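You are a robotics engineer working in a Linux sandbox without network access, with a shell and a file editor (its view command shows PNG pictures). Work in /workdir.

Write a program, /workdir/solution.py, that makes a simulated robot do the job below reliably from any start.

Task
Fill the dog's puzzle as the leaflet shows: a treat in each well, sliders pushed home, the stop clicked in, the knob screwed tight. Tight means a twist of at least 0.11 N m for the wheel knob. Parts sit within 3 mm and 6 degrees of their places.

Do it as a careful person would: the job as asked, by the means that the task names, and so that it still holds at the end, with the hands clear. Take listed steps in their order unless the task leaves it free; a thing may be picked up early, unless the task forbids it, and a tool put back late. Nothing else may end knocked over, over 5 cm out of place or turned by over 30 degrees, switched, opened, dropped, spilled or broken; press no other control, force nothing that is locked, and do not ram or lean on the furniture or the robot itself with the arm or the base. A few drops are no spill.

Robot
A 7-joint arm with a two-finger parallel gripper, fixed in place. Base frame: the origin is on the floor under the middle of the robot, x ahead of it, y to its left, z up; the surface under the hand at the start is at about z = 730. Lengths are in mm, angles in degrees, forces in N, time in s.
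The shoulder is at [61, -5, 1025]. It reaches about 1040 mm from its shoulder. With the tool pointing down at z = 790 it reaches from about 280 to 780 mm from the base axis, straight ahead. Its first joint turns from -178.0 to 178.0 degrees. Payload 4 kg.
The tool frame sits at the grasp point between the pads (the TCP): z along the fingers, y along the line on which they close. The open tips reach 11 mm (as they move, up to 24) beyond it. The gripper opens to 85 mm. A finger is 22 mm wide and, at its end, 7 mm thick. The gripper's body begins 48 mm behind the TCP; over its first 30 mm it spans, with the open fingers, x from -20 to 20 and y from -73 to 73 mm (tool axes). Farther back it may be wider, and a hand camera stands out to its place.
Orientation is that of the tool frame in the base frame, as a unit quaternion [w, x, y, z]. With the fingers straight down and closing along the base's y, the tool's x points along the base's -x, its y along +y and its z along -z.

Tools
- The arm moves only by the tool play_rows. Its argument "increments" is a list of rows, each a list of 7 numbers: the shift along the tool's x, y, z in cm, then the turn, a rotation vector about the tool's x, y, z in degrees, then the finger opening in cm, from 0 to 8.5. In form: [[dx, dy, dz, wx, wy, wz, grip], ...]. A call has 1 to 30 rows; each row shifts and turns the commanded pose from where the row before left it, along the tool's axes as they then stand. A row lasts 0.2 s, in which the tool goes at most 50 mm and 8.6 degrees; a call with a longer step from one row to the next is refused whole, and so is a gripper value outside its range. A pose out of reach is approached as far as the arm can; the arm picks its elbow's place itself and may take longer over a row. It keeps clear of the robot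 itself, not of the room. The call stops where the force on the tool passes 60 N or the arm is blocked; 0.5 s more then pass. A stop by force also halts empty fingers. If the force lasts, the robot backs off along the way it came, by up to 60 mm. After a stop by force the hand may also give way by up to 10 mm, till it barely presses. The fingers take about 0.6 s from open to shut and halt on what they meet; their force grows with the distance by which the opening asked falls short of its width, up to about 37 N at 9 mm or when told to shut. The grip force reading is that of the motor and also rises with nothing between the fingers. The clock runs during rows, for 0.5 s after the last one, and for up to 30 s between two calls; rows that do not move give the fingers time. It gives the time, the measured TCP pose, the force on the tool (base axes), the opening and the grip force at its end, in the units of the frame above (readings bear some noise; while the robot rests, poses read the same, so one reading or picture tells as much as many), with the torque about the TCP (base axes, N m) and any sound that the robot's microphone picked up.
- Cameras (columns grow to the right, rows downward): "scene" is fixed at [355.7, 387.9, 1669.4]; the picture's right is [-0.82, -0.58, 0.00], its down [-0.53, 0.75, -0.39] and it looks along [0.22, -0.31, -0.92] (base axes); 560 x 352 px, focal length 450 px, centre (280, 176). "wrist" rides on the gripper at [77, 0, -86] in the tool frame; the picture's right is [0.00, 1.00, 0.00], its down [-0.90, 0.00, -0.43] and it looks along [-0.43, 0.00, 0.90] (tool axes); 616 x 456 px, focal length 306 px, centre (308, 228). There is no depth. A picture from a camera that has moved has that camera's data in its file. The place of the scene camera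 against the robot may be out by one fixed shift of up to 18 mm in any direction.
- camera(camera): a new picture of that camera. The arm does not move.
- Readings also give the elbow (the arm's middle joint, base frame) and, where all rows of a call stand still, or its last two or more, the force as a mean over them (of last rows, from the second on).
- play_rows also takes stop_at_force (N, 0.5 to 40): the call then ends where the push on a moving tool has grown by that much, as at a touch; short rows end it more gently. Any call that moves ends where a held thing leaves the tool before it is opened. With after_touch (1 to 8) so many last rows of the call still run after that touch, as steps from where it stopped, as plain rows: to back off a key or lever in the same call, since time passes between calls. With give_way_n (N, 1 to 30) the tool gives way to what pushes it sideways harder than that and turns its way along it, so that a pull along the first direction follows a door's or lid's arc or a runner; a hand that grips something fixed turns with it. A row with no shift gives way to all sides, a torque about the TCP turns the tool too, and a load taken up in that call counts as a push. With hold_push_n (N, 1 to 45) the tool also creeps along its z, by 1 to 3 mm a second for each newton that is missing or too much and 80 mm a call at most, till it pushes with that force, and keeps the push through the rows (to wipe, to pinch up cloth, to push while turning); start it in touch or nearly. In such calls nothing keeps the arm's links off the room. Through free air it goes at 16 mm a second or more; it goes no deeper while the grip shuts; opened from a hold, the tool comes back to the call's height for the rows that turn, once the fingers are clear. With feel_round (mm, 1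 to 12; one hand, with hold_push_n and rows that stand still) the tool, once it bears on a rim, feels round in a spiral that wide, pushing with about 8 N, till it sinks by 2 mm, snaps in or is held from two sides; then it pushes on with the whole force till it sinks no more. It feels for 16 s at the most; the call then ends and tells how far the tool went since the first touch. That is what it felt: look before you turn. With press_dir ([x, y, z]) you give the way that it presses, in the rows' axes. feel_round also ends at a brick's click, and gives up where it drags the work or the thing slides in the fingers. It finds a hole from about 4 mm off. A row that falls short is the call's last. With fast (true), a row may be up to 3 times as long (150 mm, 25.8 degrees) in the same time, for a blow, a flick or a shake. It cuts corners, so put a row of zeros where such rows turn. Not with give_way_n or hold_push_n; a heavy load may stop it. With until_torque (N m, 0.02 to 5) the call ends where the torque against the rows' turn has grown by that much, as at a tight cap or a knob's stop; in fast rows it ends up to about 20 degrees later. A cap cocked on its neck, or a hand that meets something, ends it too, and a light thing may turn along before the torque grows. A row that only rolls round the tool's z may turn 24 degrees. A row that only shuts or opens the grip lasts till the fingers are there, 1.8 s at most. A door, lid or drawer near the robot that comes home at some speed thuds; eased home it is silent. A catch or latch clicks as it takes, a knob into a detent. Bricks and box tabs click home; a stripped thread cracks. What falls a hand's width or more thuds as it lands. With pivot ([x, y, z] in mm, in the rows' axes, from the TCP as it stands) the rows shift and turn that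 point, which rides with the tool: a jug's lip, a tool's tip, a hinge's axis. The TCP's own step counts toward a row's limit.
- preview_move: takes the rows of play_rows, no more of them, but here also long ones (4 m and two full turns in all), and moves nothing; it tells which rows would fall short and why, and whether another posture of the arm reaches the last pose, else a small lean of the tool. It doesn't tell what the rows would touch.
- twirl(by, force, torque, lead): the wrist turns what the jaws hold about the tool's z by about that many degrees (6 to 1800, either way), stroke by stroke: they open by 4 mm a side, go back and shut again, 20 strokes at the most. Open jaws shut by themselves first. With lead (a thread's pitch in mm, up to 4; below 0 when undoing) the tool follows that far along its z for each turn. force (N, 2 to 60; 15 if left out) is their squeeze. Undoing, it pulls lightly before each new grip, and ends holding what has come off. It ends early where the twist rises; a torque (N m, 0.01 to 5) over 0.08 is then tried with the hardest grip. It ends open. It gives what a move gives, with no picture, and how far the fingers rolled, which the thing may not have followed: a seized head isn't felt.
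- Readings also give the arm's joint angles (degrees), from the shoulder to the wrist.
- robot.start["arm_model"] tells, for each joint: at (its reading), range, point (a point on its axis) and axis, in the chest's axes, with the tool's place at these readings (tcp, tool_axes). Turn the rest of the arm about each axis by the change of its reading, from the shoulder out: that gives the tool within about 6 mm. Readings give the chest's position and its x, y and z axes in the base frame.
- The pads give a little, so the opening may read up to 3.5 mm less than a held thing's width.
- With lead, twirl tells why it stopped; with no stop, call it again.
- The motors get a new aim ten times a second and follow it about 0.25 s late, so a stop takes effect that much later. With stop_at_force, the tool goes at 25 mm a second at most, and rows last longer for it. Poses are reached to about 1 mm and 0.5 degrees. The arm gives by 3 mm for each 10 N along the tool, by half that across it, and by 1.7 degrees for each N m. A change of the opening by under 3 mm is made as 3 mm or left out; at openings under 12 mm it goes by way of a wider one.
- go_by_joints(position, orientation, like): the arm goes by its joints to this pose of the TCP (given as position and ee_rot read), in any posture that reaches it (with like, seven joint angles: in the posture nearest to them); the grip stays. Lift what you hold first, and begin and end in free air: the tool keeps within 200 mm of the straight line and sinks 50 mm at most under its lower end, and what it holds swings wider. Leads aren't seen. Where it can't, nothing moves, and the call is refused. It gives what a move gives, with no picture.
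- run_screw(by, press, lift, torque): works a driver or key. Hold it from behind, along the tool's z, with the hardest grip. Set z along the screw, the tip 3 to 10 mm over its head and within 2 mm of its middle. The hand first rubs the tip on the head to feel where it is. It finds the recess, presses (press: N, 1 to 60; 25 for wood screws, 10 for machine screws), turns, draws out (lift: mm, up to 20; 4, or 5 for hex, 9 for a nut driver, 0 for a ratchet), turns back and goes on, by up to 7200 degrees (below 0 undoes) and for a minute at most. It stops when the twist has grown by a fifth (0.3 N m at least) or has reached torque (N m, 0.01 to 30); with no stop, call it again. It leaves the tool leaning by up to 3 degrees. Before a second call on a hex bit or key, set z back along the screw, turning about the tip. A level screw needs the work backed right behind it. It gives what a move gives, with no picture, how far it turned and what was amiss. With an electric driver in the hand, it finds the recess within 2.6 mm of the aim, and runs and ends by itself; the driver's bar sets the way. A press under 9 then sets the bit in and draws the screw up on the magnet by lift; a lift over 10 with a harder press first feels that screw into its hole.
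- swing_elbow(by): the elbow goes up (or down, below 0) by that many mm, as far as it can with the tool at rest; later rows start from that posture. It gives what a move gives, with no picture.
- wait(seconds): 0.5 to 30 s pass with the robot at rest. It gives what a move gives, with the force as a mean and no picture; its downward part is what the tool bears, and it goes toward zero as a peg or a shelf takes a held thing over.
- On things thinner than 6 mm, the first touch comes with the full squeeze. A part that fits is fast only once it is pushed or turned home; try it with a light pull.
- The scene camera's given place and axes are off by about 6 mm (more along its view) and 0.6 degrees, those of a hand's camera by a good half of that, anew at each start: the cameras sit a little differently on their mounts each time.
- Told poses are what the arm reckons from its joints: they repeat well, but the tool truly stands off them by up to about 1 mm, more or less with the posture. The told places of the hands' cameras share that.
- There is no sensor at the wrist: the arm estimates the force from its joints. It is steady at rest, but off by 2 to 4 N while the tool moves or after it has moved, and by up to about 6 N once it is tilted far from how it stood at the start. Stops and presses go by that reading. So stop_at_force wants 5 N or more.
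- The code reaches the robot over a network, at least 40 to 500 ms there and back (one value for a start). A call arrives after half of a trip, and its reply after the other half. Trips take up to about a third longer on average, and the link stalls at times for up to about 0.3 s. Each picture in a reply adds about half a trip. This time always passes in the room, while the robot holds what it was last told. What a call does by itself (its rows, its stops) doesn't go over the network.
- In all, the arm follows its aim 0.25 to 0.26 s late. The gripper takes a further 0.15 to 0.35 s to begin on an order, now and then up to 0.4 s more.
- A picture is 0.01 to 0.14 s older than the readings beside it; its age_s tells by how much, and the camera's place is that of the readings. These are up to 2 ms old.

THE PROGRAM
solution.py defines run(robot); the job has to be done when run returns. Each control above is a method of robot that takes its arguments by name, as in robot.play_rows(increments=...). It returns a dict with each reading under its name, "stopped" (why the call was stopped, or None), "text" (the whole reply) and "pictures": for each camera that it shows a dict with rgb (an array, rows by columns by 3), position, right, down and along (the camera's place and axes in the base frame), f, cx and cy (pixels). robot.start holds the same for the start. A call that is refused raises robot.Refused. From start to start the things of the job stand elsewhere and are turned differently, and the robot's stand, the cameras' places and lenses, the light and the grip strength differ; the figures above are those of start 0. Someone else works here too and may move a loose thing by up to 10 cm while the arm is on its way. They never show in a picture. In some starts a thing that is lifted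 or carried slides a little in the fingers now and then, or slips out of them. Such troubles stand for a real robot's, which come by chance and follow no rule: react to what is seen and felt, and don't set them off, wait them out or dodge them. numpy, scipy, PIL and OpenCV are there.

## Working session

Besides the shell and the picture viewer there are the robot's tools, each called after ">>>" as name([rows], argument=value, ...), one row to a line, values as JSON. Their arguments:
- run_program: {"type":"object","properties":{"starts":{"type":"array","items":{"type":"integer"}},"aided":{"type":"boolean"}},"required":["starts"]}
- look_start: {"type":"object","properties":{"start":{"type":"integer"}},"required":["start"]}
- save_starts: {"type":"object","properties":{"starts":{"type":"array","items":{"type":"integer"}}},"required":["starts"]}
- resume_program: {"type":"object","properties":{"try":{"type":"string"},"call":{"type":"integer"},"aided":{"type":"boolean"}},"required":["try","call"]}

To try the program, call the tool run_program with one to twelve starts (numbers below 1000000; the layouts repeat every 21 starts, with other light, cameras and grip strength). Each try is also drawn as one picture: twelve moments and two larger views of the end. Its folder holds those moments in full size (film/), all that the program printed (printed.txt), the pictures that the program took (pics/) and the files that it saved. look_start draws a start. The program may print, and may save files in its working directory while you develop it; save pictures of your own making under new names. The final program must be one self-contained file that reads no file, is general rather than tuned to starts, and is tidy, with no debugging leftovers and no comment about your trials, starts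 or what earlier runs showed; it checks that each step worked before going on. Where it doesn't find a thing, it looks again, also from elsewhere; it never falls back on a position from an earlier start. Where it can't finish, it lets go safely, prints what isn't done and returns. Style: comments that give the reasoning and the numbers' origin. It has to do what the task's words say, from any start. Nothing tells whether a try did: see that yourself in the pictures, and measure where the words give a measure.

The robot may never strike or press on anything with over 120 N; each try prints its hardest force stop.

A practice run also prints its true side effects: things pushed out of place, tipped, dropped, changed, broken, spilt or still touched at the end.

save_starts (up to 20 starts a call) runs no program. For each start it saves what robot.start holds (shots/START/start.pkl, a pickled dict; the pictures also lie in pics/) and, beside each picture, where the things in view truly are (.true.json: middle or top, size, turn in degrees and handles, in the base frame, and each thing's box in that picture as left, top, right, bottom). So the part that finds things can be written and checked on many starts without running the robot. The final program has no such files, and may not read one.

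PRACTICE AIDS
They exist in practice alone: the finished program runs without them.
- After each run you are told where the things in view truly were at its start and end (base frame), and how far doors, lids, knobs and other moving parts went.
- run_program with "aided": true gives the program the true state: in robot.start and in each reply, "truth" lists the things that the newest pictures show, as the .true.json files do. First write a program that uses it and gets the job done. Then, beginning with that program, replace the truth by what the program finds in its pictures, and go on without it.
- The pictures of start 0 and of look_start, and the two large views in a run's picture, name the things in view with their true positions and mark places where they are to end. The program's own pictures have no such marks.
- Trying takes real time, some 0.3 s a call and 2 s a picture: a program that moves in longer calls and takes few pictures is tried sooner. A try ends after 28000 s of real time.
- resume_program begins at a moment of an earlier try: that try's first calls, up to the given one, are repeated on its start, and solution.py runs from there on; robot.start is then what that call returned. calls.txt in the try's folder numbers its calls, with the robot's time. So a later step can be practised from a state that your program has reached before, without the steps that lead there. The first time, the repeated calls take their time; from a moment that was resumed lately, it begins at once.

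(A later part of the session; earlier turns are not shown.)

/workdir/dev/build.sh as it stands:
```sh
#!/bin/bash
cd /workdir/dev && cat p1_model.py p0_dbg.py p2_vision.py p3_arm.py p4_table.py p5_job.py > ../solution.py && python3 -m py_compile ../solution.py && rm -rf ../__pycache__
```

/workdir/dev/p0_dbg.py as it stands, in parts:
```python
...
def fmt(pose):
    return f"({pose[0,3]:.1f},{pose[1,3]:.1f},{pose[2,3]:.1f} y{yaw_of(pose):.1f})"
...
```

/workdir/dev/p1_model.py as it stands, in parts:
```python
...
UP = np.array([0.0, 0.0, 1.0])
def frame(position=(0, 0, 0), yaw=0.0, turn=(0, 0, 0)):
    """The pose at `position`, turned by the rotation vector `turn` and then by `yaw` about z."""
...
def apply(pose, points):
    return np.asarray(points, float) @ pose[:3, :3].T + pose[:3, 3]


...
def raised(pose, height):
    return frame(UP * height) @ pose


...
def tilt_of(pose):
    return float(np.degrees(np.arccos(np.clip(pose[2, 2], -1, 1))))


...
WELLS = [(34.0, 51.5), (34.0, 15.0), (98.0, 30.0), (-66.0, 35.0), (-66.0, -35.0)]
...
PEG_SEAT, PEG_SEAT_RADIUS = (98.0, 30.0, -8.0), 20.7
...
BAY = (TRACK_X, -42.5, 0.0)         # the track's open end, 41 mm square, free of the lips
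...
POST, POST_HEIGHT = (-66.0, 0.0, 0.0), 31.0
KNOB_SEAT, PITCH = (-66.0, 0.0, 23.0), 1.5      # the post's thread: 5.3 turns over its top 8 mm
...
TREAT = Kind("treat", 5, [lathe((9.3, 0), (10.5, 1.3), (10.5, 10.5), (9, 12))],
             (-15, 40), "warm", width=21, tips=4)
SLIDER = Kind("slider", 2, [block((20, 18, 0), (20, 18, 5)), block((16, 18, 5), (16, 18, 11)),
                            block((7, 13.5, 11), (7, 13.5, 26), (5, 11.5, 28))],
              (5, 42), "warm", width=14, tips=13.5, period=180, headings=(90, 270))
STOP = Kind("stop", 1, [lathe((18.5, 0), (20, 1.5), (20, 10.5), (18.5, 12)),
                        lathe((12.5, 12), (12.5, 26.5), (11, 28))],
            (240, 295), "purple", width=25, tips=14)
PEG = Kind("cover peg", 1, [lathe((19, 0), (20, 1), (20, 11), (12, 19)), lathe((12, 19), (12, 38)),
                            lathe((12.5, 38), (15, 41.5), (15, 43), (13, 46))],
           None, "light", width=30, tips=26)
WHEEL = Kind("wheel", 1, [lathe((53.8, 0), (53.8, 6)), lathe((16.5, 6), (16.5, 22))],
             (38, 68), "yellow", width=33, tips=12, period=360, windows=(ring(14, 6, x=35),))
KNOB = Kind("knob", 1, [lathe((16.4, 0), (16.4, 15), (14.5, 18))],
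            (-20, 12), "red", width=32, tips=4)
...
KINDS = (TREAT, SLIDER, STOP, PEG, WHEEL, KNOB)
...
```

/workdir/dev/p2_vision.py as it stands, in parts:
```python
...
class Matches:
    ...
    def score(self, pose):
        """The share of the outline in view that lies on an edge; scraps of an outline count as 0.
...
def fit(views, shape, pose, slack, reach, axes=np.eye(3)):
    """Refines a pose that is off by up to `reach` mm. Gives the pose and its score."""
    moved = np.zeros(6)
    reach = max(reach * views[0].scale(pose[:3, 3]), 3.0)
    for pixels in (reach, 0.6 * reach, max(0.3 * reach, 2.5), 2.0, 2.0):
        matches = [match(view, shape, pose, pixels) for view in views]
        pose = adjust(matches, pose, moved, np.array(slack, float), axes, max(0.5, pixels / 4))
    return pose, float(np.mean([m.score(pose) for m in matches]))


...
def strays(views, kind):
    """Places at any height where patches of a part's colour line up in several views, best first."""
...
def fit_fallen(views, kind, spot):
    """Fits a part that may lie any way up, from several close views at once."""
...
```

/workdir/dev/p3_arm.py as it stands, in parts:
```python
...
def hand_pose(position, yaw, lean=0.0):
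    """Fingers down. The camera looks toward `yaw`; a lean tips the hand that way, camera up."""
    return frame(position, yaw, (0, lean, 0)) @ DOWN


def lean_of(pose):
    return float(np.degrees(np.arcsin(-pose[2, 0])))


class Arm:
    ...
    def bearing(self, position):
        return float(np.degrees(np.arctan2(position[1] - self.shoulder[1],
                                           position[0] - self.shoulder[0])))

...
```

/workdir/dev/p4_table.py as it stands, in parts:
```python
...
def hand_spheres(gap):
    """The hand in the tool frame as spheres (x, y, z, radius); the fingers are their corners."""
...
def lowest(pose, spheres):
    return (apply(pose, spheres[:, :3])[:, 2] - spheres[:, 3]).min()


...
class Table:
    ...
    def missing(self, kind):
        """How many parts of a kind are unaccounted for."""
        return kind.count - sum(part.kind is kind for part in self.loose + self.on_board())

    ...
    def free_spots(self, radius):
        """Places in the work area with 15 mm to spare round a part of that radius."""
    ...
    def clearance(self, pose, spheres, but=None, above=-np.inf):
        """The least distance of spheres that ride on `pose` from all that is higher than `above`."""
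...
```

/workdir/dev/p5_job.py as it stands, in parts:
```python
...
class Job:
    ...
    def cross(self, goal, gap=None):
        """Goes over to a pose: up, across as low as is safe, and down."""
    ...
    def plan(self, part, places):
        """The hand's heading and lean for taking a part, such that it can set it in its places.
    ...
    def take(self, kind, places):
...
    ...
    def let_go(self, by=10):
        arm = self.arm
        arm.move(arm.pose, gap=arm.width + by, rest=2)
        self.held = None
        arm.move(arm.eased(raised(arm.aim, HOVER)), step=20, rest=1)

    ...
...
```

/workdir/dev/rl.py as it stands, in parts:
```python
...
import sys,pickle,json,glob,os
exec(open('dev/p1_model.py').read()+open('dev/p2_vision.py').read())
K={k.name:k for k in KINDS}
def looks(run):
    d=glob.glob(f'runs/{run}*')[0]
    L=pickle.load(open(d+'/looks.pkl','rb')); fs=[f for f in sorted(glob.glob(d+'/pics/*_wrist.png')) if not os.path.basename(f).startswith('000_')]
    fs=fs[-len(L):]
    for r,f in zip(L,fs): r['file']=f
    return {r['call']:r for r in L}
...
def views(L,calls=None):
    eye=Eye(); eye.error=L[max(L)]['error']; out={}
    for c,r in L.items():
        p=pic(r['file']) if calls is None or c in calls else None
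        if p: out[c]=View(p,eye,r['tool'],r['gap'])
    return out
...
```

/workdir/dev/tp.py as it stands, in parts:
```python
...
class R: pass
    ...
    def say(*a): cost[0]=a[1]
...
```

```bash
SPARE_GAP = 16.0        # the fingers come down 8 mm clear of a part on either side
TIGHT = 0.17            # N m: half as much again as the task asks, and too little to turn the board
# A step has one try for each of these, and each new try looks from somewhere else.
SURVEY_SHIFTS = [(0, 0), (0, 0), (35, 60), (-35, -60), (35, -60), (-35, 60), (0, 30), (0, -30)]


class Job:
    def __init__(self, robot):
        self.robot = robot
        self.arm = Arm(robot)
        self.table = Table()
        self.calibrated = False
        self.leftovers = []         # the last survey's views, less the known parts; none when in doubt
        self.held = None            # the part between the fingers, in the tool frame
        self.lean = 0.0             # the hand's lean at which that part stands upright
        self.first_shift = 0.0      # where it seemed to sit when it had just been gripped
        DBG["job"] = self  # DBG

    # ------------------------------------------------------------------------------ looking

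    def guess_board(self):
        """Roughly where the board is: the largest teal patch in the scene camera's picture."""
        view = View(self.robot.camera(camera="scene")["pictures"]["scene"])
        DBG["calls"] += 1  # DBG
        _, _, stats, centres = cv2.connectedComponentsWithStats(np.uint8(view.coloured((170, 195), 0.4)))
        for index in np.argsort(-stats[1:, cv2.CC_STAT_AREA]) + 1:
            point = view.on_level(centres[index], TABLE_Z + BOARD_HEIGHT)
            if point is not None and 300 < point[0] < 900 and abs(point[1]) < 500:
                return point
        return np.array([600.0, 0.0, TABLE_Z + BOARD_HEIGHT])       # the middle of the arm's range

    def seek_board(self, view):
        """The board anywhere in a view, judged by the edges that the fitted parts leave bare."""
        pose, score = find_board(view, TABLE_Z + BOARD_HEIGHT)
        if pose is None or not self.calibrated:
            return pose, score
        moved = pose @ inverse(self.table.board)
        hiding = [Part(part.kind, moved @ part.pose) for part in self.table.on_board()]
        return fit_board(view.without(hiding + self.in_hand()), pose, 4)

    def survey(self, shift):
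        """Looks over the whole table from both sides and finds the board and the loose parts."""
        arm, table = self.arm, self.table
        middle = self.guess_board() if table.board is None else table.board[:3, 3]
        x = np.clip(middle[0] - 40, 480, 580) + shift[0]
        side = 1 if arm.roll(arm.pose) > 0 else -1
        stops = [hand_pose((x, middle[1] + shift[1] + way * y, SURVEY_Z), 180 + 90 * side * way)
                 for way in (1, -1) for y in (-250, 0, 250)]
        arm.move(arm.eased(raised(arm.aim, SURVEY_Z - arm.aim[2, 3])))
        if table.board is None:
            arm.jump(stops[0])
        views = []
        for stop in stops:
            arm.move(*map(arm.eased, arm.way(arm.aim, stop, 38)), gap=85, rest=1)
            views.append(arm.look())
        sightings = consensus([(view, *self.seek_board(view)) for view in views])
        say("boards", [fmt(p) for _, p in sightings])  # DBG
        if len(sightings) < 2:
            raise Trouble("the board is not to be seen")
        if self.calibrated:
            board = sightings[-1][1]
            table.board = frame((*board[:2, 3], TABLE_Z + BOARD_HEIGHT), yaw_of(board))
        else:
            views = self.calibrate(sightings, views)
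        table.loose = []
        for kind in KINDS:
            parts = [part for level in (TABLE_Z, table.board[2, 3]) for part in agreed(views, kind, level)
                     if table.level_at(part.pose) == level]
            say(kind.name, [(fmt(p.pose), round(float(p.score), 2)) for p in parts])  # DBG
            table.loose += parts[:table.missing(kind)]
        table.mark_out(table.loose)
        self.leftovers = self.without_known(views)

    def calibrate(self, sightings, views):
        """Finds the camera's mounting error, roughly, then with close views of the board.

        Gives all the views.
        """
        table, eye = self.table, self.arm.eye
        table.board, _ = calibrate(sightings, eye)
        table.mark_out()
        views = views + self.views_round((min(table.board[0, 3] - 30, 620), table.board[1, 3]))
        found = [(view, *fit_board(view, table.board, 8, calibrated=False)) for view in views]
        if sum(score > 0.6 for _, _, score in found[-3:]) < 2:
            raise Trouble("the board is not where it seemed")
        table.board, scores = calibrate(consensus(found), eye)
        say("calibrated", fmt(table.board), np.round(scores, 2), dif(np.eye(4), eye.error))  # DBG
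        if np.median(scores) < 0.7:
            raise Trouble("the views of the board disagree")
        self.calibrated = True
        return views

    def views_round(self, spot):
        """Close views of a spot, from its left, its far side and its right."""
        side, views = 1 if self.arm.roll(self.arm.pose) > 0 else -1, []
        for turn in (90 * side, 0, -90 * side):
            pose = hand_pose((*spot, CLOSE_Z), 180 + turn)
            while self.table.clearance(pose, hand_spheres(85)) < 20 and pose[2, 3] < SURVEY_Z:
                pose = raised(pose, 10)
            self.cross(pose, 85)
            views.append(self.arm.look())
        return views

    def without_known(self, views):
        """The views with the known parts struck out; not the wheel, as something may lie on it."""
        known = [part for part in self.table.loose + self.table.on_board() if part.kind is not WHEEL]
        return [view.without(known) for view in views]

    def in_hand(self):
        return [Part(self.held.kind, self.arm.pose @ self.held.pose)] if self.held else []

    def check_board(self, view):
        """Finds the board anew in a close view: the arm's reckoning differs from place to place."""
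        table = self.table
        pose, score = fit_board(view.without(table.on_board() + self.in_hand()), table.board, 4)
        say("  board", round(score, 2), dif(table.board, pose))  # DBG
        if score < 0.6:
            pose, score = self.seek_board(view)
            if score > 0.8 and abs(wrapped(yaw_of(pose) - yaw_of(table.board))) < 60:
                table.board = pose
            raise Trouble("the board is not where it was")
        table.board = pose

    def see_held(self, view):
        """How far the part seems to sit off its place between the pads, and how well it is seen.

        Its distance from the camera is told only by its size, too roughly; so this is the shift
        across the line of sight.
        """
        kind = self.held.kind
        pose, score = fit([view], kind, view.tool @ self.held.pose,
                          (4, 0.3, 4, 0, 0, 10 if kind is WHEEL else 0), 5, view.tool[:3, :3])
        sight = apply(self.held.pose, UP * kind.height / 2) - (inverse(view.tool) @ view.camera)[:3, 3]
        across = np.cross((0, 1, 0), sight) / np.linalg.norm(sight)
        return (inverse(view.tool) @ pose - self.held.pose)[:3, 3] @ across, score

    def check_held(self, view):
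        """The shift scatters by up to 1.5 mm as the background changes; more than 2 is a slide."""
        shift, score = self.see_held(view)
        say("  held", round(score, 2), round(shift - self.first_shift, 1), "first", round(self.first_shift, 1))  # DBG
        if score < 0.55 or abs(shift - self.first_shift) > 2:
            raise Trouble(f"the {self.held.kind.name} has slid in the fingers")

    def holds_treat(self, view, well):
        """Whether a fifth of a well's mouth shows a treat's colour; a treat is half as large."""
        mouth = Kind("well", 1, [ring(WELL_RADIUS - 1)], None, "", 0, 0)
        inside = view.mask(TREAT)[silhouette(view, mouth, self.table.board @ frame((*well, 0)))]
        say("  well", well, inside.size, inside.mean().round(2) if inside.size else None)  # DBG
        return inside.size > 100 and inside.mean() > 0.2

    def locate_begun(self):
        """Sees from above that the begun part is in its seat, a slider anywhere along its track."""
        table, view = self.table, self.arm.look()
        self.check_board(view)
        kind, places = table.begun.kind, [table.board @ table.begun.pose]
        if kind is SLIDER:
            places += [table.board @ frame((TRACK_X, y, 0)) for y in np.arange(SLIDER_HOMES[0], BAY[1], -6)]
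        view = view.without([part for part in table.on_board(begun=False) if part.kind is SLIDER])
        if kind is WHEEL:
            found = find_upright(view, WHEEL, places[0][2, 3])
        else:
            found = [fit_upright(view, SEATED.get(kind, kind), place, 4, view.mask(kind)) for place in places]
        say("  located", kind.name, [(round(p.score, 2), dif(places[0], p.pose)) for p in sorted(found, key=lambda p: -p.score)[:1]])  # DBG
        found = [part for part in found if part.score > 0.5
                 and min(apart(part.pose, place) for place in places) < 3.5]
        if not found:
            table.begun = None
            raise Trouble(f"the {kind.name} is not in its place")
        table.begun.pose = inverse(table.board) @ max(found, key=lambda part: part.score).pose
        return table.begun.pose

    # ------------------------------------------------------------------------------ handling

    def cross(self, goal, gap=None):
        """Goes over to a pose: up, across as low as is safe, and down."""
        arm, spheres = self.arm, hand_spheres(max(gap or 0, self.arm.gap))
        if self.held:
            corners = apply(self.held.pose, self.held.kind.corners)
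            spheres = np.vstack([spheres, np.c_[corners, np.zeros(len(corners))]])
        # Loose things may have been moved, so the way leads over the tallest, the 46 mm peg.
        floor, margin = (TABLE_Z + 56, 10) if self.held else (TABLE_Z + 90, 20)
        poses, heights = [arm.aim] + arm.way(arm.aim, goal, 25 if self.held else 38), []
        for pose, least in zip(poses, np.linspace(arm.aim[2, 3], goal[2, 3], len(poses))):
            rise = floor - lowest(pose, spheres)
            while self.table.clearance(raised(pose, rise), spheres) < margin and pose[2, 3] + rise < SURVEY_Z:
                rise += 4
            heights.append(max(pose[2, 3] + rise, least))
        heights = [max(heights[max(index - 1, 0):index + 2]) for index in range(len(poses))]
        poses = [arm.eased(raised(pose, height - pose[2, 3])) for pose, height in zip(poses, heights)]
        arm.move(poses[0], step=20)
        arm.move(*poses[1:], arm.eased(goal), gap=gap, rest=1)

    def awkwardness(self, hand, room):
        """The cost of a hand's pose: little room round it, a joint near its end, a long roll."""
        arm = self.arm
        return (max(20 - room, 0) ** 2 / 4 + max(abs(arm.roll(hand)) - 120, 0) / 3
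                + 3 * max(np.linalg.norm(arm.wrist(hand)) + 14 - REACH, 0)
                + abs(arm.roll(hand) - arm.roll(arm.pose)) / 30)

    def stances(self, kind, pose, lean, but=None):
        """The costs of the hand's headings on a part at `pose`, for those that are clear and in reach."""
        spheres, costs = hand_spheres(kind.width + SPARE_GAP), {}
        for heading in kind.headings:
            hand = grasp_pose(kind, pose[:3, 3], yaw_of(pose) + heading, lean)
            if self.arm.reaches(raised(hand, 30)):
                room = self.table.clearance(hand, spheres, but, above=pose[2, 3] + kind.tips - 0.5)
                if room > 0:
                    costs[heading] = self.awkwardness(hand, room)
        return costs

    def plan(self, part, places):
        """The hand's heading and lean for taking a part, such that it can set it in its places.

        A lean lengthens the reach, but the knob has to be twirled about the hand's own axis.
        """
        kind, options = part.kind, []
        for lean in (0,) if kind is KNOB and places else (0, 4, -4, 8, -8, 12, 16, 20, 25, 30):
            penalty = 20 + 3 * abs(lean) if lean else 0
            if options and min(options)[0] < penalty:
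                break
            there = [self.stances(kind, self.table.board @ place, lean) for place in places] or [{0: 0}]
            for heading, cost in self.stances(kind, part.pose, lean, part).items():
                options += [(cost + penalty + onward + misturn(kind, other - heading), heading, lean)
                            for other, onward in there[0].items() if other in there[-1]]
        say("  plan", np.round(min(options), 1) if options else None)  # DBG
        return min(options)[1:] if options else None

    def take(self, kind, places):
        """Picks up a part of this kind, in a way that suits its places on the board."""
        parts = [part for part in self.table.loose if part.kind is kind]
        if not parts:
            raise Trouble(f"no {kind.name} is to be seen")
        part = min(parts, key=lambda candidate: apart(candidate.pose, self.table.board @ places[0]))
        for _ in range(4):
            plan = self.plan(part, places)
            if plan and self.pick(part, plan):
                return
            if not plan:
                # Too far off for the grasp that its place calls for: fetch it nearer first.
                if kind is SLIDER and not self.plan(part, []):
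                    part.kind = SLIDER_ENDWISE
                if self.pick(part, self.plan(part, [])):
                    part = self.set_down()
                    self.table.loose.append(part)
                part.kind = kind
        raise Trouble(f"the hand finds no way to take the {kind.name}")

    def hover(self, part, plan):
        if not plan:
            raise Trouble(f"the hand can't get at the {part.kind.name}")
        grasp = grasp_pose(part.kind, part.pose[:3, 3], yaw_of(part.pose) + plan[0], plan[1])
        self.cross(raised(grasp, HOVER), part.kind.width + SPARE_GAP)

    def pick(self, part, plan):
        """Grips a loose part after a last look from right over it: it may have been moved.

        Gives False, without gripping, where it lies turned so that the plan has to be made anew.
        """
        kind = part.kind
        self.hover(part, plan)
        near = [found for found in find_upright(self.arm.look(), kind, part.pose[2, 3])
                if apart(found.pose, part.pose) < 8]
        if not near:
            raise Trouble(f"the {kind.name} is not where it was")
        say("  seen", fmt(near[0].pose), round(near[0].score, 2), dif(part.pose, near[0].pose))  # DBG
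        turned = wrapped(yaw_of(near[0].pose) - yaw_of(part.pose), kind.period) if kind.period else 0
        part.pose = frame(near[0].pose[:3, 3], yaw_of(part.pose) + turned)
        if abs(turned) > 10:
            return False
        self.grip(part, plan)
        self.table.loose.remove(part)
        self.first_shift, _ = self.see_held(self.arm.look())
        return True

    def grip(self, part, plan):
        arm, kind = self.arm, part.kind
        heading, self.lean = plan
        grasp = grasp_pose(kind, part.pose[:3, 3], yaw_of(part.pose) + heading, self.lean)
        arm.move(raised(grasp, kind.height - kind.tips + 8))
        self.close_on(part, grasp)
        # The pads push the part into their middle, and square a slider up.
        if kind.period == 180:
            self.held.pose = inverse(arm.pose) @ frame(part.pose[:3, 3], yaw_of(arm.pose) - heading)
        self.held.pose[1, 3] = 0

    def close_on(self, part, grasp):
        """Asks for 10 mm less than a part's width, the full force; for a treat, half of that."""
        arm, kind = self.arm, part.kind
        if arm.feel(grasp, step=5):
            raise Trouble(f"the fingers met something on the way down to the {kind.name}")
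        arm.move(gap=kind.width - (5 if kind.name == TREAT.name else 10), rest=2)
        if abs(arm.width - kind.width + 1) > 3.5:
            raise Trouble(f"the fingers did not close on the {kind.name}")
        self.held = Part(kind, inverse(arm.pose) @ part.pose)

    def seat_hand(self, seat):
        """The hand's best pose with the held part in a seat, which is given in the board's frame."""
        kind, place = self.held.kind, self.table.board @ seat
        now = yaw_of(self.arm.pose) - yaw_of(self.arm.pose @ self.held.pose)
        options = [(cost + misturn(kind, heading - now), wrapped(heading - now))
                   for heading, cost in self.stances(kind, place, self.lean).items()]
        if not options:
            raise Trouble(f"the hand can't get at the place of the {kind.name}")
        turn = min(options)[1]
        if kind.period and not misturn(kind, turn):
            turn -= wrapped(turn, kind.period)
        return place @ frame(yaw=turn) @ inverse(self.held.pose)

    def bring(self, seat, rim):
        """Carries the part to just over the `rim` of its seat. Gives the hand's pose with it seated."""
        arm, table = self.arm, self.table
        hand = inverse(table.board) @ self.seat_hand(seat)
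        self.cross(raised(table.board @ hand, rim + 14))
        view = arm.look()
        self.check_held(view)
        self.check_board(view)
        hand = table.board @ hand
        arm.move(raised(hand, rim + 5), step=10, rest=1)
        return hand

    def lower(self, hand):
        """Lowers the part to its seat, feeling for the way in where it lands on a rim."""
        arm = self.arm
        arm.feel(raised(hand, -7))
        say("  lowered", dif(hand, arm.pose))  # DBG
        if arm.pose[2, 3] > hand[2, 3] + 4:
            arm.move(rest=3, hold_push_n=10, feel_round=3)
            say("  felt", dif(hand, arm.pose))  # DBG
        if arm.pose[2, 3] > hand[2, 3] + 4:
            raise Trouble(f"the {self.held.kind.name} does not go into its place")

    def let_go(self, by=10):
        arm = self.arm
        arm.move(arm.pose, gap=arm.width + by, rest=2)
        self.held = None
        arm.move(arm.eased(raised(arm.aim, HOVER)), step=20, rest=1)

    def set_down(self):
        """Sets the held part on a free spot of the table, near by and in easy reach."""
        arm, table, kind = self.arm, self.table, self.held.kind
        spheres, options = hand_spheres(kind.width + SPARE_GAP), []
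        for spot in sorted(table.free_spots(kind.radius), key=lambda pose: apart(pose, arm.pose)):
            detour = apart(spot, arm.pose) / 10
            if options and min(options)[0] < detour:
                break
            if not arm.reaches(hand_pose(spot[:3, 3] + UP * 100, 180), spare=20):
                detour += 100
            for yaw in range(0, 360, 20):
                corners = apply(hand_pose((0, 0, 0), yaw, self.lean) @ self.held.pose, kind.corners)
                position = spot[:3, 3] - (*corners[:, :2].mean(0), corners[:, 2].min())
                hand = hand_pose(position, yaw, self.lean)
                room = table.clearance(hand, spheres) if arm.reaches(raised(hand, 30)) else 0
                if room > 3:
                    options.append((detour + self.awkwardness(hand, room), tuple(position), yaw))
        if not options:
            raise Trouble(f"there is no room to set the {kind.name} down")
        hand = hand_pose(*min(options)[1:], self.lean)
        self.cross(raised(hand, 20))
        arm.feel(raised(hand, -10), step=3)
        pose = arm.pose @ self.held.pose
        self.let_go(SPARE_GAP)
        return Part(kind, frame((*pose[:2, 3], TABLE_Z), yaw_of(pose)))

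    # ------------------------------------------------------------------------------ mishaps

    def free_hand(self):
        """Lets go safely: a part that is carried is set down first."""
        arm = self.arm
        if self.held and not self.table.begun and arm.width > self.held.kind.width - 4:
            self.set_down()
        elif self.held or arm.pose[2, 3] < CLOSE_Z:
            self.let_go()

    def rescue(self, kind):
        """Seeks a part that stands neither on the table nor on the board, as after a fall."""
        table = self.table
        if kind is TREAT:
            views = self.views_round(table.board[:2, 3])
            table.fitted += [Part(TREAT, frame((*well, -WELL_DEPTH))) for well in table.empty_wells()
                             if sum(self.holds_treat(view, well) for view in views) > 1]
            if not table.missing(TREAT):
                return
        # A part is carried within the work area, and does not bounce or roll far from it.
        for stray in [part for part in strays(self.leftovers, kind) if table.beyond(part.pose) < 80][:3]:
            views = self.without_known(self.views_round(stray.pose[:2, 3]))
            near = [part for part in strays(views, kind) if apart(part.pose, stray.pose) < 30]
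            part = fit_fallen(views, kind, (near + [stray])[0].pose)
            say("  stray", fmt(stray.pose), round(stray.score, 1), fmt(part.pose), "tilt", round(tilt_of(part.pose)), round(part.score, 2))  # DBG
            if part.score > 0.6:
                table.mark_out([part])
                if tilt_of(part.pose) > 7:
                    self.stand_up(part)
                    raise Trouble(f"the {kind.name} had fallen over")
                table.loose.append(Part(kind, frame(part.pose[:3, 3], yaw_of(part.pose))))
                return

    def stand_up(self, part):
        """Takes a tipped part and sets it down with the hand leant the other way.

        From 30 degrees each part tips onto its foot; one that is upside down takes two goes.
        """
        options = []
        for kind, hand, upright in righting_grasps(part):
            spheres, lean = hand_spheres(kind.width + SPARE_GAP), float(np.clip(upright, *LEANS))
            room = self.table.clearance(hand, spheres)
            if room > 0.5 and lowest(hand, spheres) > TABLE_Z + 1 and self.arm.reaches(raised(hand, 40)):
                cost = (self.awkwardness(hand, room) + abs(lean_of(hand)) + 1.5 * abs(lean)
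                        + 2 * abs(upright - lean) + 20 * max(abs(upright - lean) - 30, 0))
                options.append((cost, kind, hand, lean))
        if not options:
            raise Trouble(f"the hand can't get at the fallen {part.kind.name}")
        _, kind, hand, self.lean = min(options, key=lambda option: option[0])
        say("  stand up", fmt(hand), "lean", round(lean_of(hand)), "to", round(self.lean), "width", kind.width)  # DBG
        self.cross(hand @ frame((0, 0, -40)), kind.width + SPARE_GAP)
        self.close_on(Part(kind, part.pose), hand)
        self.held.pose[1, 3] = 0
        self.set_down()

    # ------------------------------------------------------------------------------ the steps

    def attempt(self, kind, step, *arguments):
        """Does a step. After any trouble it frees the hand, looks round anew and tries again."""
        for shift in SURVEY_SHIFTS:
            say("STEP", kind.name, arguments)  # DBG
            try:
                if not self.leftovers:
                    self.free_hand()
                    self.survey(shift)
                if self.table.missing(kind):
                    self.rescue(kind)
                step(*arguments)
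                return True
            except (Trouble, self.robot.Refused) as trouble:
                say("TROUBLE", trouble)  # DBG
                print(f"Looking again: {trouble}")
                self.leftovers = []
        return False

    def insert(self, kind, places, rim):
        """Leaves the hand on a part in the first of its places, or on one that is past that already.

        A part that is found between its places is never lifted: the board might come with it.
        """
        table, span = self.table, np.sort([place[:3, 3] for place in places], axis=0)
        for part in [part for part in table.loose if part.kind is kind]:
            pose = inverse(table.board) @ part.pose
            if not table.begun and np.linalg.norm(pose[:3, 3] - np.clip(pose[:3, 3], span[0], span[-1])) < 4:
                table.loose.remove(part)
                table.begun = Part(kind, pose)
        if table.begun:
            part = table.on_board()[-1]
            self.hover(part, self.plan(part, []))
            self.locate_begun()
            part = table.on_board()[-1]
            plan = self.plan(part, places[-1:])
            self.hover(part, plan)
            self.grip(part, plan)
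        else:
            self.take(kind, places)
            self.lower(self.bring(places[0], rim))
            table.begun = Part(kind, places[0])

    def confirm(self, home, within=3.0):
        """Lets go of the begun part and sees that it is home, and turned right where that matters."""
        table, kind = self.table, self.table.begun.kind
        self.let_go(10 if self.held else 0)
        pose = self.locate_begun()
        if apart(pose, home) > within or (kind is WHEEL and abs(yaw_of(pose)) > 2.5):
            raise Trouble(f"the {kind.name} is not home")
        table.fitted.append(Part(kind, home))
        table.begun = None

    def fill_well(self):
        """The fingers don't fit into a well, so they let go 2 mm over its rim, or over the track's."""
        for well in self.table.empty_wells()[:1]:
            rim = TRACK_HEIGHT if well[0] == TRACK_X else 0
            seat = frame((*well, rim + 2 - TREAT.tips))
            self.take(TREAT, [seat])
            self.arm.feel(self.bring(seat, TREAT.tips), step=3)
            self.let_go(8)
            view = self.arm.look()
            self.check_board(view)
            if not self.holds_treat(view, well):
                raise Trouble("the treat is not in its well")
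            self.table.fitted.append(Part(TREAT, frame((*well, -WELL_DEPTH))))

    def fit_slider(self, home):
        """Drops a slider into the bay and pushes it along the track till it bears on its end."""
        arm, table, end = self.arm, self.table, frame((TRACK_X, home, 0))
        self.insert(SLIDER, [frame(BAY), end], TRACK_HEIGHT)
        start, along = arm.pose, table.board[:3, 1]
        travel = home - (inverse(table.board) @ start @ self.held.pose)[1, 3]
        arm.feel(frame(along * (travel - 2)) @ start, step=4)
        # The last push aims 4 mm past the home, which the arm's give turns into about 6 N.
        if apart(arm.pose, start) > travel - 8:
            arm.move(frame(along * (travel + 4)) @ start, step=2, rest=1, pressing=True)
        reached = (inverse(table.board) @ arm.pose @ self.held.pose)[1, 3]
        say("  slid", round(reached - home, 1), arm.force)  # DBG
        table.begun.pose = frame((TRACK_X, min(reached, home), 0))
        self.confirm(end, within=1.8)

    def fit_stop(self):
        """Presses ever harder till the stop is heard to snap in; 4 mm more make about 7 N more.

        Push fits take up to 45 N, and the robot itself stops at 60.
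        """
        arm = self.arm
        if not self.table.begun:
            arm.heard = ""
        self.insert(STOP, [frame(BAY)], TRACK_HEIGHT)
        start = arm.pose
        for depth in range(6, 50, 4):
            if "snap" in arm.heard or arm.force[2] > 48:
                break
            arm.move(raised(start, -depth), step=2.5, rest=2, pressing=True)
            say("  pressed", depth, arm.force, dif(start, arm.pose))  # DBG
        arm.move(arm.pose, step=5, rest=1)
        if "snap" not in arm.heard:
            raise Trouble("the stop did not click in")
        self.confirm(frame(BAY))

    def fit_peg(self):
        self.insert(PEG, [frame(PEG_SEAT)], -PEG_SEAT[2])
        self.confirm(frame(PEG_SEAT))

    def fit_wheel(self):
        """Sets the wheel on the post, then turns it till its window faces the track."""
        arm = self.arm
        self.insert(WHEEL, [frame(POST)], POST_HEIGHT)
        # Its round hub may have rolled between the pads.
        wheel, score = fit([arm.look()], WHEEL, arm.pose @ self.held.pose, (3, 3, 1, 0, 0, 10), 7)
        say("  turn", round(score, 2), dif(self.in_hand()[0].pose, wheel), dif(self.table.board @ frame(POST), wheel))  # DBG
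        if score > 0.6:
            self.held.pose = inverse(arm.pose) @ wheel
        angle = arm.roll(self.seat_hand(frame(POST))) - arm.roll(arm.pose)
        pivot = frame((arm.pose @ self.held.pose)[:3, 3])
        if abs(angle) > 1:
            arm.move(*[raised(pivot @ frame(yaw=turn) @ inverse(pivot) @ arm.pose, 1)
                       for turn in np.linspace(0, angle, int(abs(angle) / 5) + 2)], rest=1)
        self.confirm(frame(POST))

    def fit_knob(self):
        """Screws the knob down. It is tight when the twist rises at the thread's end, not before."""
        arm, table = self.arm, self.table
        self.insert(KNOB, [frame((*POST[:2], POST_HEIGHT)), frame(KNOB_SEAT)], 1)
        knob, left = self.held, table.begun.pose[2, 3] - KNOB_SEAT[2]
        self.held = None
        for _ in range(5):      # a call ends after a minute, which is two turns or so
            left -= arm.twirl(np.clip((left + 3) / PITCH * 360, 90, 1800), torque=TIGHT)
            say("  twirled", round(left, 1), arm.reply["stopped"])  # DBG
            if arm.reply["stopped"] or left < -2.5:
                break
        table.begun.pose[2, 3] = KNOB_SEAT[2] + max(left, 0)
        if "torque asked for" not in (arm.reply["stopped"] or ""):
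            table.begun = None
            raise Trouble("the knob does not take the thread")
        if left > 2:
            arm.twirl(-1800)
            self.held, table.begun = knob, None
            raise Trouble("the knob sat askew on the thread")
        self.confirm(frame(KNOB_SEAT))


def misturn(kind, turn):
    """The cost of setting a part down turned: the wheel then has to be turned right on its post."""
    error = abs(wrapped(turn, kind.period)) if kind.period else 0
    return 0 if error < 8 else 60 + error / 10


def run(robot):
    job = Job(robot)
    steps = [(TREAT, job.fill_well)] * len(WELLS)
    steps += [(SLIDER, job.fit_slider, home) for home in SLIDER_HOMES]
    steps += [(STOP, job.fit_stop), (PEG, job.fit_peg), (WHEEL, job.fit_wheel), (KNOB, job.fit_knob)]
    while steps and job.attempt(*steps[0]):
        steps.pop(0)
    try:
        job.free_hand()
    except (Trouble, robot.Refused) as trouble:
        print(f"The hand is not clear: {trouble}")
    if steps:
        print("Not fitted:", ", ".join(kind.name for kind, *_ in steps))
    else:
        print("The puzzle is filled and the knob is tight.")
E
dev/build.sh; grep -c turn runs/009*/log.txt | tr '\n' ' '; cat dev/tp.py
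```

```text
runs/009_start101/log.txt:2 runs/009_start102/log.txt:3 runs/009_start103/log.txt:2 runs/009_start104/log.txt:2 runs/009_start105/log.txt:2 runs/009_start106/log.txt:3 runs/009_start107/log.txt:2 runs/009_start108/log.txt:2 runs/009_start109/log.txt:2 runs/009_start111/log.txt:2 runs/009_start112/log.txt:2 runs/009_start113/log.txt:1 """offline planner test on the saved layouts"""
import sys,pickle,json,os
exec(open('solution.py').read())
def dbg_write(l): pass
class R: pass
def world(i):
    r=R(); r.start=pickle.load(open(f'shots/{i}/start.pkl','rb')); j=Job(r); t=j.table
    T={}
    for cam in ('scene','wrist'):
        for x in json.load(open(f'shots/{i}/pics/000_{cam}.true.json'))['things']: T[(x['name'],tuple(x['centre']))]=x
    for x in T.values():
        if 'board' in x['name']: t.board=frame(x['centre'],x['yaw'])
        for k in KINDS:
            if x['name'].endswith(k.name): t.loose.append(Part(k,frame((*x['centre'][:2],730),x['yaw'])))
    t.mark_out(); j.arm.pose=hand_pose((500,0,900),180); return j
def seats():
    o=[(TREAT,[frame((*w,(10 if w[0]==TRACK_X else 0)-2))]) for w in WELLS]+[(SLIDER,[frame(BAY),frame((TRACK_X,h,0))]) for h in SLIDER_HOMES]
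    return o+[(STOP,[frame(BAY)]),(PEG,[frame(PEG_SEAT)]),(WHEEL,[frame(POST)]),(KNOB,[frame((-66,0,23))])]
if __name__=='__main__':
  for i in range(20):
    j=world(i); t=j.table; out=f"{i} n{len(t.loose)} spots{len(list(t.free_spots(54)))}/{len(list(t.free_spots(27)))}"; cost=[0]
    def say(*a): cost[0]=a[1]
    for k,S in seats():
        P=[t.board@s for s in S]; c=[p for p in t.loose if p.kind is k]
        if c:
            p=min(c,key=lambda q:apart(q.pose,P[0])); pl=j.plan(p,P)
            if pl is None: out+=f" {k.name}:FETCH{j.plan(p,[])}r{np.hypot(p.pose[0,3]-60,p.pose[1,3]):.0f}"
            elif pl[1] or cost[0][0]>30: out+=f" {k.name}:c{cost[0][0]:.0f}l{pl[1]}"
            t.loose.remove(p)
        if k is not TREAT: t.fitted.append(Part(k,S[-1]))
    print(out)
```

```bash
cd /workdir; cat > dev/p6_stage.py <<'E'


def run(robot):
    """Practice only: lets parts go in mid-carry, to try the recovery."""
    job = Job(robot); arm, table = job.arm, job.table
    rng = np.random.default_rng(int(abs(robot.start["position"][0] * 100 + robot.start["position"][1] * 10)))
    S = {TREAT: [frame((*WELLS[2], -2))], SLIDER: [frame(BAY)], STOP: [frame(BAY)], PEG: [frame(PEG_SEAT)], WHEEL: [frame(POST)], KNOB: [frame(KNOB_SEAT)]}
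    for index in rng.permutation(6):
        kind = KINDS[index]
        def drop():
            job.take(kind, S[kind])
            share = rng.uniform(0.0, 1.0)
            spot = arm.pose[:3, 3] * (1 - share) + (table.board @ S[kind][0])[:3, 3] * share
            lean = rng.choice([0, 15]) if kind is WHEEL else rng.choice([0, 40, 55, 70, 70])
            yaw = arm.bearing(spot) + 180 + rng.uniform(-40, 40)
            if np.hypot(spot[0] - 60, spot[1]) < 500: yaw = arm.bearing(spot) + 180 + rng.choice([-100, 100])
            goal = hand_pose((*spot[:2], 800), yaw, lean)
            corners = apply(job.held.pose, kind.corners)
            spheres = np.vstack([hand_spheres(kind.width + 16), np.c_[corners, np.zeros(len(corners))]])
            while lowest(goal, spheres) < 786 or table.clearance(goal, spheres) < 10: goal = raised(goal, 3)
            job.cross(goal)
            say("DROP", kind.name, fmt(arm.pose), "lean", round(lean_of(arm.pose)), "J", arm.reply["joint angles"])
            job.let_go(16)
            job.leftovers = []
        if not job.attempt(kind, drop):
            continue
        def check():
            say("RESULT", kind.name, "missing", table.missing(kind))
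        job.attempt(kind, check)
E
sed -i 's/^SURVEY_SHIFTS = .*/&/' dev/p5_job.py
python3 - <<'E'
s=open('/workdir/dev/tp.py').read()
s=s.replace("pl=j.plan(p,P)","pl=j.plan(p,S)").replace("[frame((-66,0,23))]","[frame((-66,0,31)),frame((-66,0,23))]")
s=s.replace("""            t.loose.remove(p)
""","""            t.loose.remove(p)
            if k in (WHEEL,TREAT,PEG) and k.name not in out: out+=f" {k.name[0]}{len(list(t.free_spots(k.radius)))}" if k is WHEEL else ""
""")
open('/workdir/dev/tp.py','w').write(s)
E
time python3 dev/tp.py; rm -f log.txt
```

```text
0 n11 spots0/0 treat:FETCHNoner555 treat:FETCHNoner518 slider:FETCHNoner371 stop:FETCHNoner664 cover peg:FETCHNoner558 wheel:FETCHNoner722
1 n11 spots0/0 treat:FETCHNoner622 treat:FETCHNoner667 treat:FETCHNoner646 treat:FETCHNoner686 slider:FETCHNoner464 slider:FETCHNoner469 stop:FETCHNoner663 cover peg:FETCHNoner541 wheel:FETCHNoner781 knob:FETCHNoner490
2 n11 spots0/0 treat:FETCHNoner526 treat:FETCHNoner604 treat:FETCHNoner655 slider:FETCHNoner720 stop:FETCHNoner435 wheel:FETCHNoner736
3 n11 spots0/0 treat:FETCHNoner427 treat:FETCHNoner517 treat:FETCHNoner388 treat:FETCHNoner373 slider:c83l16 slider:FETCHNoner341 stop:FETCHNoner480 cover peg:FETCHNoner592 wheel:FETCHNoner575 knob:FETCHNoner626
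4 n11 spots0/0 treat:FETCHNoner567 treat:FETCHNoner637 treat:FETCHNoner490 treat:FETCHNoner579 slider:FETCHNoner662 slider:FETCHNoner487 stop:FETCHNoner376 cover peg:FETCHNoner665 wheel:FETCHNoner703 knob:FETCHNoner581
5 n11 spots0/0 treat:FETCHNoner458 treat:FETCHNoner512 treat:FETCHNoner513 treat:FETCHNoner663 treat:FETCHNoner573 slider:FETCHNoner631 slider:FETCHNoner526 stop:FETCHNoner434 cover peg:FETCHNoner423 wheel:FETCHNoner690 knob:FETCHNoner724
6 n11 spots0/0 treat:FETCHNoner571 treat:FETCHNoner648 slider:FETCHNoner718 stop:FETCHNoner680 cover peg:FETCHNoner533 wheel:FETCHNoner727 knob:c80l0
7 n11 spots0/0 treat:FETCHNoner715 treat:FETCHNoner568 treat:FETCHNoner530 treat:FETCHNoner626 slider:FETCHNoner654 slider:FETCHNoner636 stop:c172l25 cover peg:FETCHNoner443 wheel:FETCHNoner700
8 n11 spots0/0 treat:FETCHNoner707 treat:FETCHNoner451 slider:FETCHNoner431 cover peg:FETCHNoner510 wheel:FETCHNoner666 knob:FETCHNoner560
9 n11 spots0/0 treat:FETCHNoner511 treat:FETCHNoner388 treat:FETCHNoner511 treat:FETCHNoner349 cover peg:FETCHNoner595 wheel:FETCHNoner636 knob:FETCHNoner426
10 n11 spots0/0 treat:FETCHNoner359 treat:FETCHNoner413 treat:FETCHNoner361 treat:FETCHNoner468 treat:FETCHNoner541 slider:FETCHNoner567 slider:FETCHNoner424 stop:FETCHNoner444 cover peg:FETCHNoner503 wheel:FETCHNoner531
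11 n11 spots0/0 treat:FETCHNoner663 treat:FETCHNoner500 treat:FETCHNoner453 treat:FETCHNoner468 slider:FETCHNoner467 slider:FETCHNoner361 stop:FETCHNoner692 wheel:FETCHNoner610 knob:FETCHNoner469
12 n11 spots0/0 treat:FETCHNoner609 treat:FETCHNoner532 slider:FETCHNoner354 slider:FETCHNoner574 cover peg:FETCHNoner488 wheel:FETCHNoner666 knob:FETCHNoner462
13 n11 spots0/0 treat:FETCHNoner608 treat:FETCHNoner534 slider:FETCHNoner613 slider:FETCHNoner404 stop:FETCHNoner375 cover peg:FETCHNoner486 wheel:FETCHNoner670
14 n11 spots0/0 treat:c132l-4 treat:FETCHNoner630 slider:FETCHNoner766 slider:FETCHNoner699 stop:FETCHNoner549 cover peg:FETCHNoner655 wheel:FETCHNoner775 knob:FETCHNoner601
15 n11 spots0/0 treat:c34l4 treat:FETCHNoner708 treat:FETCHNoner697 treat:FETCHNoner668 slider:FETCHNoner691 slider:FETCHNoner780 cover peg:FETCHNoner507 wheel:FETCHNoner812 knob:FETCH(0, 25)r610
16 n11 spots0/0 treat:FETCHNoner573 treat:FETCHNoner519 slider:FETCHNoner410 slider:FETCHNoner536 stop:FETCHNoner542 cover peg:FETCHNoner653 wheel:FETCHNoner681 knob:FETCHNoner325
17 n11 spots0/0 treat:FETCHNoner716 treat:FETCHNoner546 treat:FETCHNoner624 treat:FETCHNoner558 slider:FETCHNoner640 stop:FETCHNoner471 cover peg:FETCHNoner558 wheel:FETCHNoner701 knob:FETCHNoner427
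18 n11 spots0/0 treat:c41l4 treat:FETCHNoner652 treat:FETCHNoner626 treat:FETCHNoner538 slider:FETCHNoner617 stop:FETCHNoner548 wheel:FETCHNoner804 knob:FETCHNoner554
19 n11 spots0/0 treat:FETCHNoner736 treat:FETCHNoner560 treat:FETCHNoner566 slider:FETCHNoner642 stop:FETCHNoner464 cover peg:FETCHNoner507 wheel:FETCHNoner702 knob:FETCHNoner659
real	1m10.142s
user	1m9.278s
sys	0m0.185s
```

```bash
cd /workdir; cat > dev/tf.py <<'E'
import time
exec(open('dev/rl.py').read())
for run in ('009_start101','009_start108'):
    L=looks(run); cs=[c for c in L if c<=22]; V=list(views(L,cs).values())
    T={}
    for c in cs:
        for t in L[c]['truth']: T[tuple(t['centre'])]=t
    for k in KINDS:
        t0=time.time(); S=strays(V,k); t1=time.time()-t0
        out=[]
        for s in S[:7]:
            t=min(T.values(),key=lambda t:np.linalg.norm(np.subtract(t['centre'][:2],s.pose[:2,3])))
            d=np.linalg.norm(np.subtract(t['centre'][:2],s.pose[:2,3]))
            out.append(f"{t['name'][-5:] if d<20 else s.pose[:2,3].round()}:{d:.0f},z{s.pose[2,3]:.0f},s{s.score:.1f}")
        print(k.name,f'{t1:.1f}s',len(S),' '.join(out))
E
python3 dev/tf.py
```

```text
treat 0.8s 32 treat:0,z733,s6.3 treat:2,z733,s5.9 treat:3,z733,s5.3 treat:1,z733,s5.3 treat:2,z733,s4.4 treat:13,z739,s3.0 [839. 112.]:104,z769,s3.0
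slider 0.5s 15 lider:1,z721,s6.7 lider:1,z727,s5.4 treat:0,z727,s4.8 treat:1,z721,s3.7 treat:1,z721,s3.7 treat:3,z721,s3.0 [676. -81.]:30,z751,s2.9
stop 0.2s 3  stop:1,z727,s5.8 [ 504. -148.]:25,z745,s2.9 [ 510. -123.]:44,z763,s1.7
cover peg 0.9s 5 r peg:8,z721,s4.9 [604. -85.]:31,z739,s2.8 r peg:13,z739,s2.1 [602. -62.]:54,z733,s1.7 [744.  70.]:132,z781,s1.6
wheel 0.6s 10 wheel:3,z727,s4.9 [675. 256.]:57,z763,s3.3 [314. 141.]:147,z769,s2.2 [339. -33.]:126,z745,s2.1 [378. 166.]:80,z763,s1.8 [220. 308.]:271,z721,s1.7 [413. 122.]:70,z787,s1.7
knob 0.1s 2  knob:2,z727,s5.5  knob:19,z745,s2.5
treat 0.8s 25 treat:1,z733,s6.3 treat:1,z733,s5.9 treat:2,z733,s5.2 treat:2,z733,s5.1 treat:1,z733,s3.9 [754. 176.]:90,z787,s3.7 treat:10,z721,s3.0
slider 0.5s 15 lider:2,z721,s6.8 treat:2,z721,s5.7 lider:2,z727,s5.2 treat:2,z727,s4.7 treat:3,z721,s4.7 treat:1,z721,s4.7 [391. -75.]:26,z751,s3.2
stop 0.2s 3  stop:1,z727,s5.8 [ 504. -162.]:25,z751,s2.7 [ 503. -140.]:47,z763,s1.5
cover peg 1.1s 9 r peg:9,z721,s4.8 r peg:16,z721,s2.8 [ 607. -166.]:32,z751,s2.2 [711.  92.]:72,z739,s2.0 [ 598. -147.]:54,z775,s1.9 [222.  21.]:156,z787,s1.8 [685. -61.]:145,z757,s1.8
wheel 0.7s 11 wheel:5,z727,s4.4 [530. 260.]:58,z763,s2.4 [ 295. -111.]:81,z763,s2.3 [244.  45.]:138,z733,s2.0 [203. 245.]:152,z733,s2.0 [ 247. -137.]:135,z727,s1.8 [281.  84.]:105,z787,s1.8
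knob 0.2s 1  knob:1,z727,s3.8
```

```bash
cd /workdir; sed -i 's/t.mark_out();/t.mark_out(t.loose);/' dev/tp.py; time python3 dev/tp.py; rm -f log.txt; cat > dev/tf2.py <<'E'
import time
exec(open('dev/rl.py').read())
for run in ('009_start101','009_start108','009_start104'):
    L=looks(run); cs=[c for c in L if 17<=c<=22]; V=list(views(L,cs).values())
    T={}
    for c in cs:
        for t in L[c]['truth']: T[tuple(t['centre'])]=t
    for k in KINDS:
        for s in strays(V,k)[:1]:
            t0=time.time(); p=fit_fallen(V,k,s.pose); t1=time.time()-t0
            c=apply(p.pose,UP*k.height/2)
            t=min(T.values(),key=lambda t:np.linalg.norm(np.subtract(t['centre'],c)))
            print(k.name,f'{t1:.1f}s',round(s.score,1),t['name'],(c-t['centre']).round(1),'tilt',round(tilt_of(p.pose)),round(p.score,2))
E
python3 dev/tf2.py
```

```text
0 n11 spots0/90 wheel:c36l4
1 n11 spots1/116 wheel:c72l16
2 n11 spots9/145 treat:c33l4 slider:c48l0 wheel:c42l4
3 n11 spots2/104 w223 knob:c33l0
4 n11 spots10/168 w104
5 n11 spots0/51 slider:c36l0 w131 knob:FETCH(140, -4)r724
6 n11 spots14/151 treat:c40l4 slider:c39l0 wheel:c35l4
7 n11 spots1/106 treat:c33l0 slider:c59l12 w121
8 n11 spots0/46 w94
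9 n11 spots3/135 w316
10 n11 spots14/149 w232
11 n11 spots16/157 treat:c37l0 stop:c33l0 w76
12 n11 spots0/86 slider:c32l0 w97
13 n11 spots40/196 w248
14 n11 spots0/60 slider:FETCHNoner766 slider:c37l0 wheel:c70l12
15 n11 spots0/51 treat:c33l4 treat:c48l8 slider:c36l4 slider:c69l16 wheel:c83l20
16 n11 spots2/93 w145
17 n11 spots0/40 treat:c33l0 w69
18 n11 spots2/116 treat:c40l4 treat:c37l4 slider:c33l4 wheel:c142l16
19 n11 spots3/99 treat:c64l-4 w136
treat 1.1s 2.8 round dog treat [-0.7 -0.3  0.7] tilt 41 1.0
slider 1.4s 2.9 round dog treat [ 2.5  2.9 -2.6] tilt 58 0.32
stop 1.4s 2.0 track stop [-0.2 -0.3 -0.1] tilt 4 0.66
cover peg 2.0s 1.9 cover peg [0.4 1.3 2. ] tilt 1 0.61
wheel 1.8s 1.9 round dog treat [-119.   -94.7   -8.3] tilt 174 0.29
knob 0.9s 1.9 wheel knob [-0.3  0.1 -0.6] tilt 172 0.67
treat 1.0s 2.8 round dog treat [0.3 0.1 1. ] tilt 15 1.0
slider 1.5s 2.9 round dog treat [ 7.5 -0.6  0.3] tilt 39 0.38
stop 1.4s 2.0 track stop [ 0.7 -0.7  0.1] tilt 1 0.67
cover peg 2.2s 1.9 cover peg [-1.  12.4 -0.8] tilt 41 0.46
wheel 1.9s 1.9 slider [-68.4 -16.1  30.9] tilt 45 0.25
treat 1.1s 2.8 round dog treat [-0.3  0.2  1.2] tilt 26 1.0
slider 1.6s 2.9 round dog treat [ 6.9  2.1 -1.1] tilt 40 0.3
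cover peg 2.4s 1.8 cover peg [ 4.5  9.2 -7.2] tilt 59 0.42
wheel 2.1s 1.9 window wheel [  0.8  -0.6 -14.6] tilt 178 0.58
knob 1.2s 3.0 wheel knob [ 0.2 -0.4  0.2] tilt 9 0.97
real	0m34.182s
user	0m34.186s
sys	0m0.071s
```

```bash
cd /workdir; python3 - <<'E'
s=open('dev/p2_vision.py').read()
old='''    return pose, float(np.mean([m.score(pose) for m in matches]))
'''
new='''    return pose, float(np.average([m.score(pose) for m in matches], weights=[m.sought + 1 for m in matches]))
'''
assert old in s
open('dev/p2_vision.py','w').write(s.replace(old,new))
E
dev/build.sh; cat dev/p6_stage.py >> solution.py; python3 -m py_compile solution.py; rm -rf __pycache__
```

```text
(no output)
```

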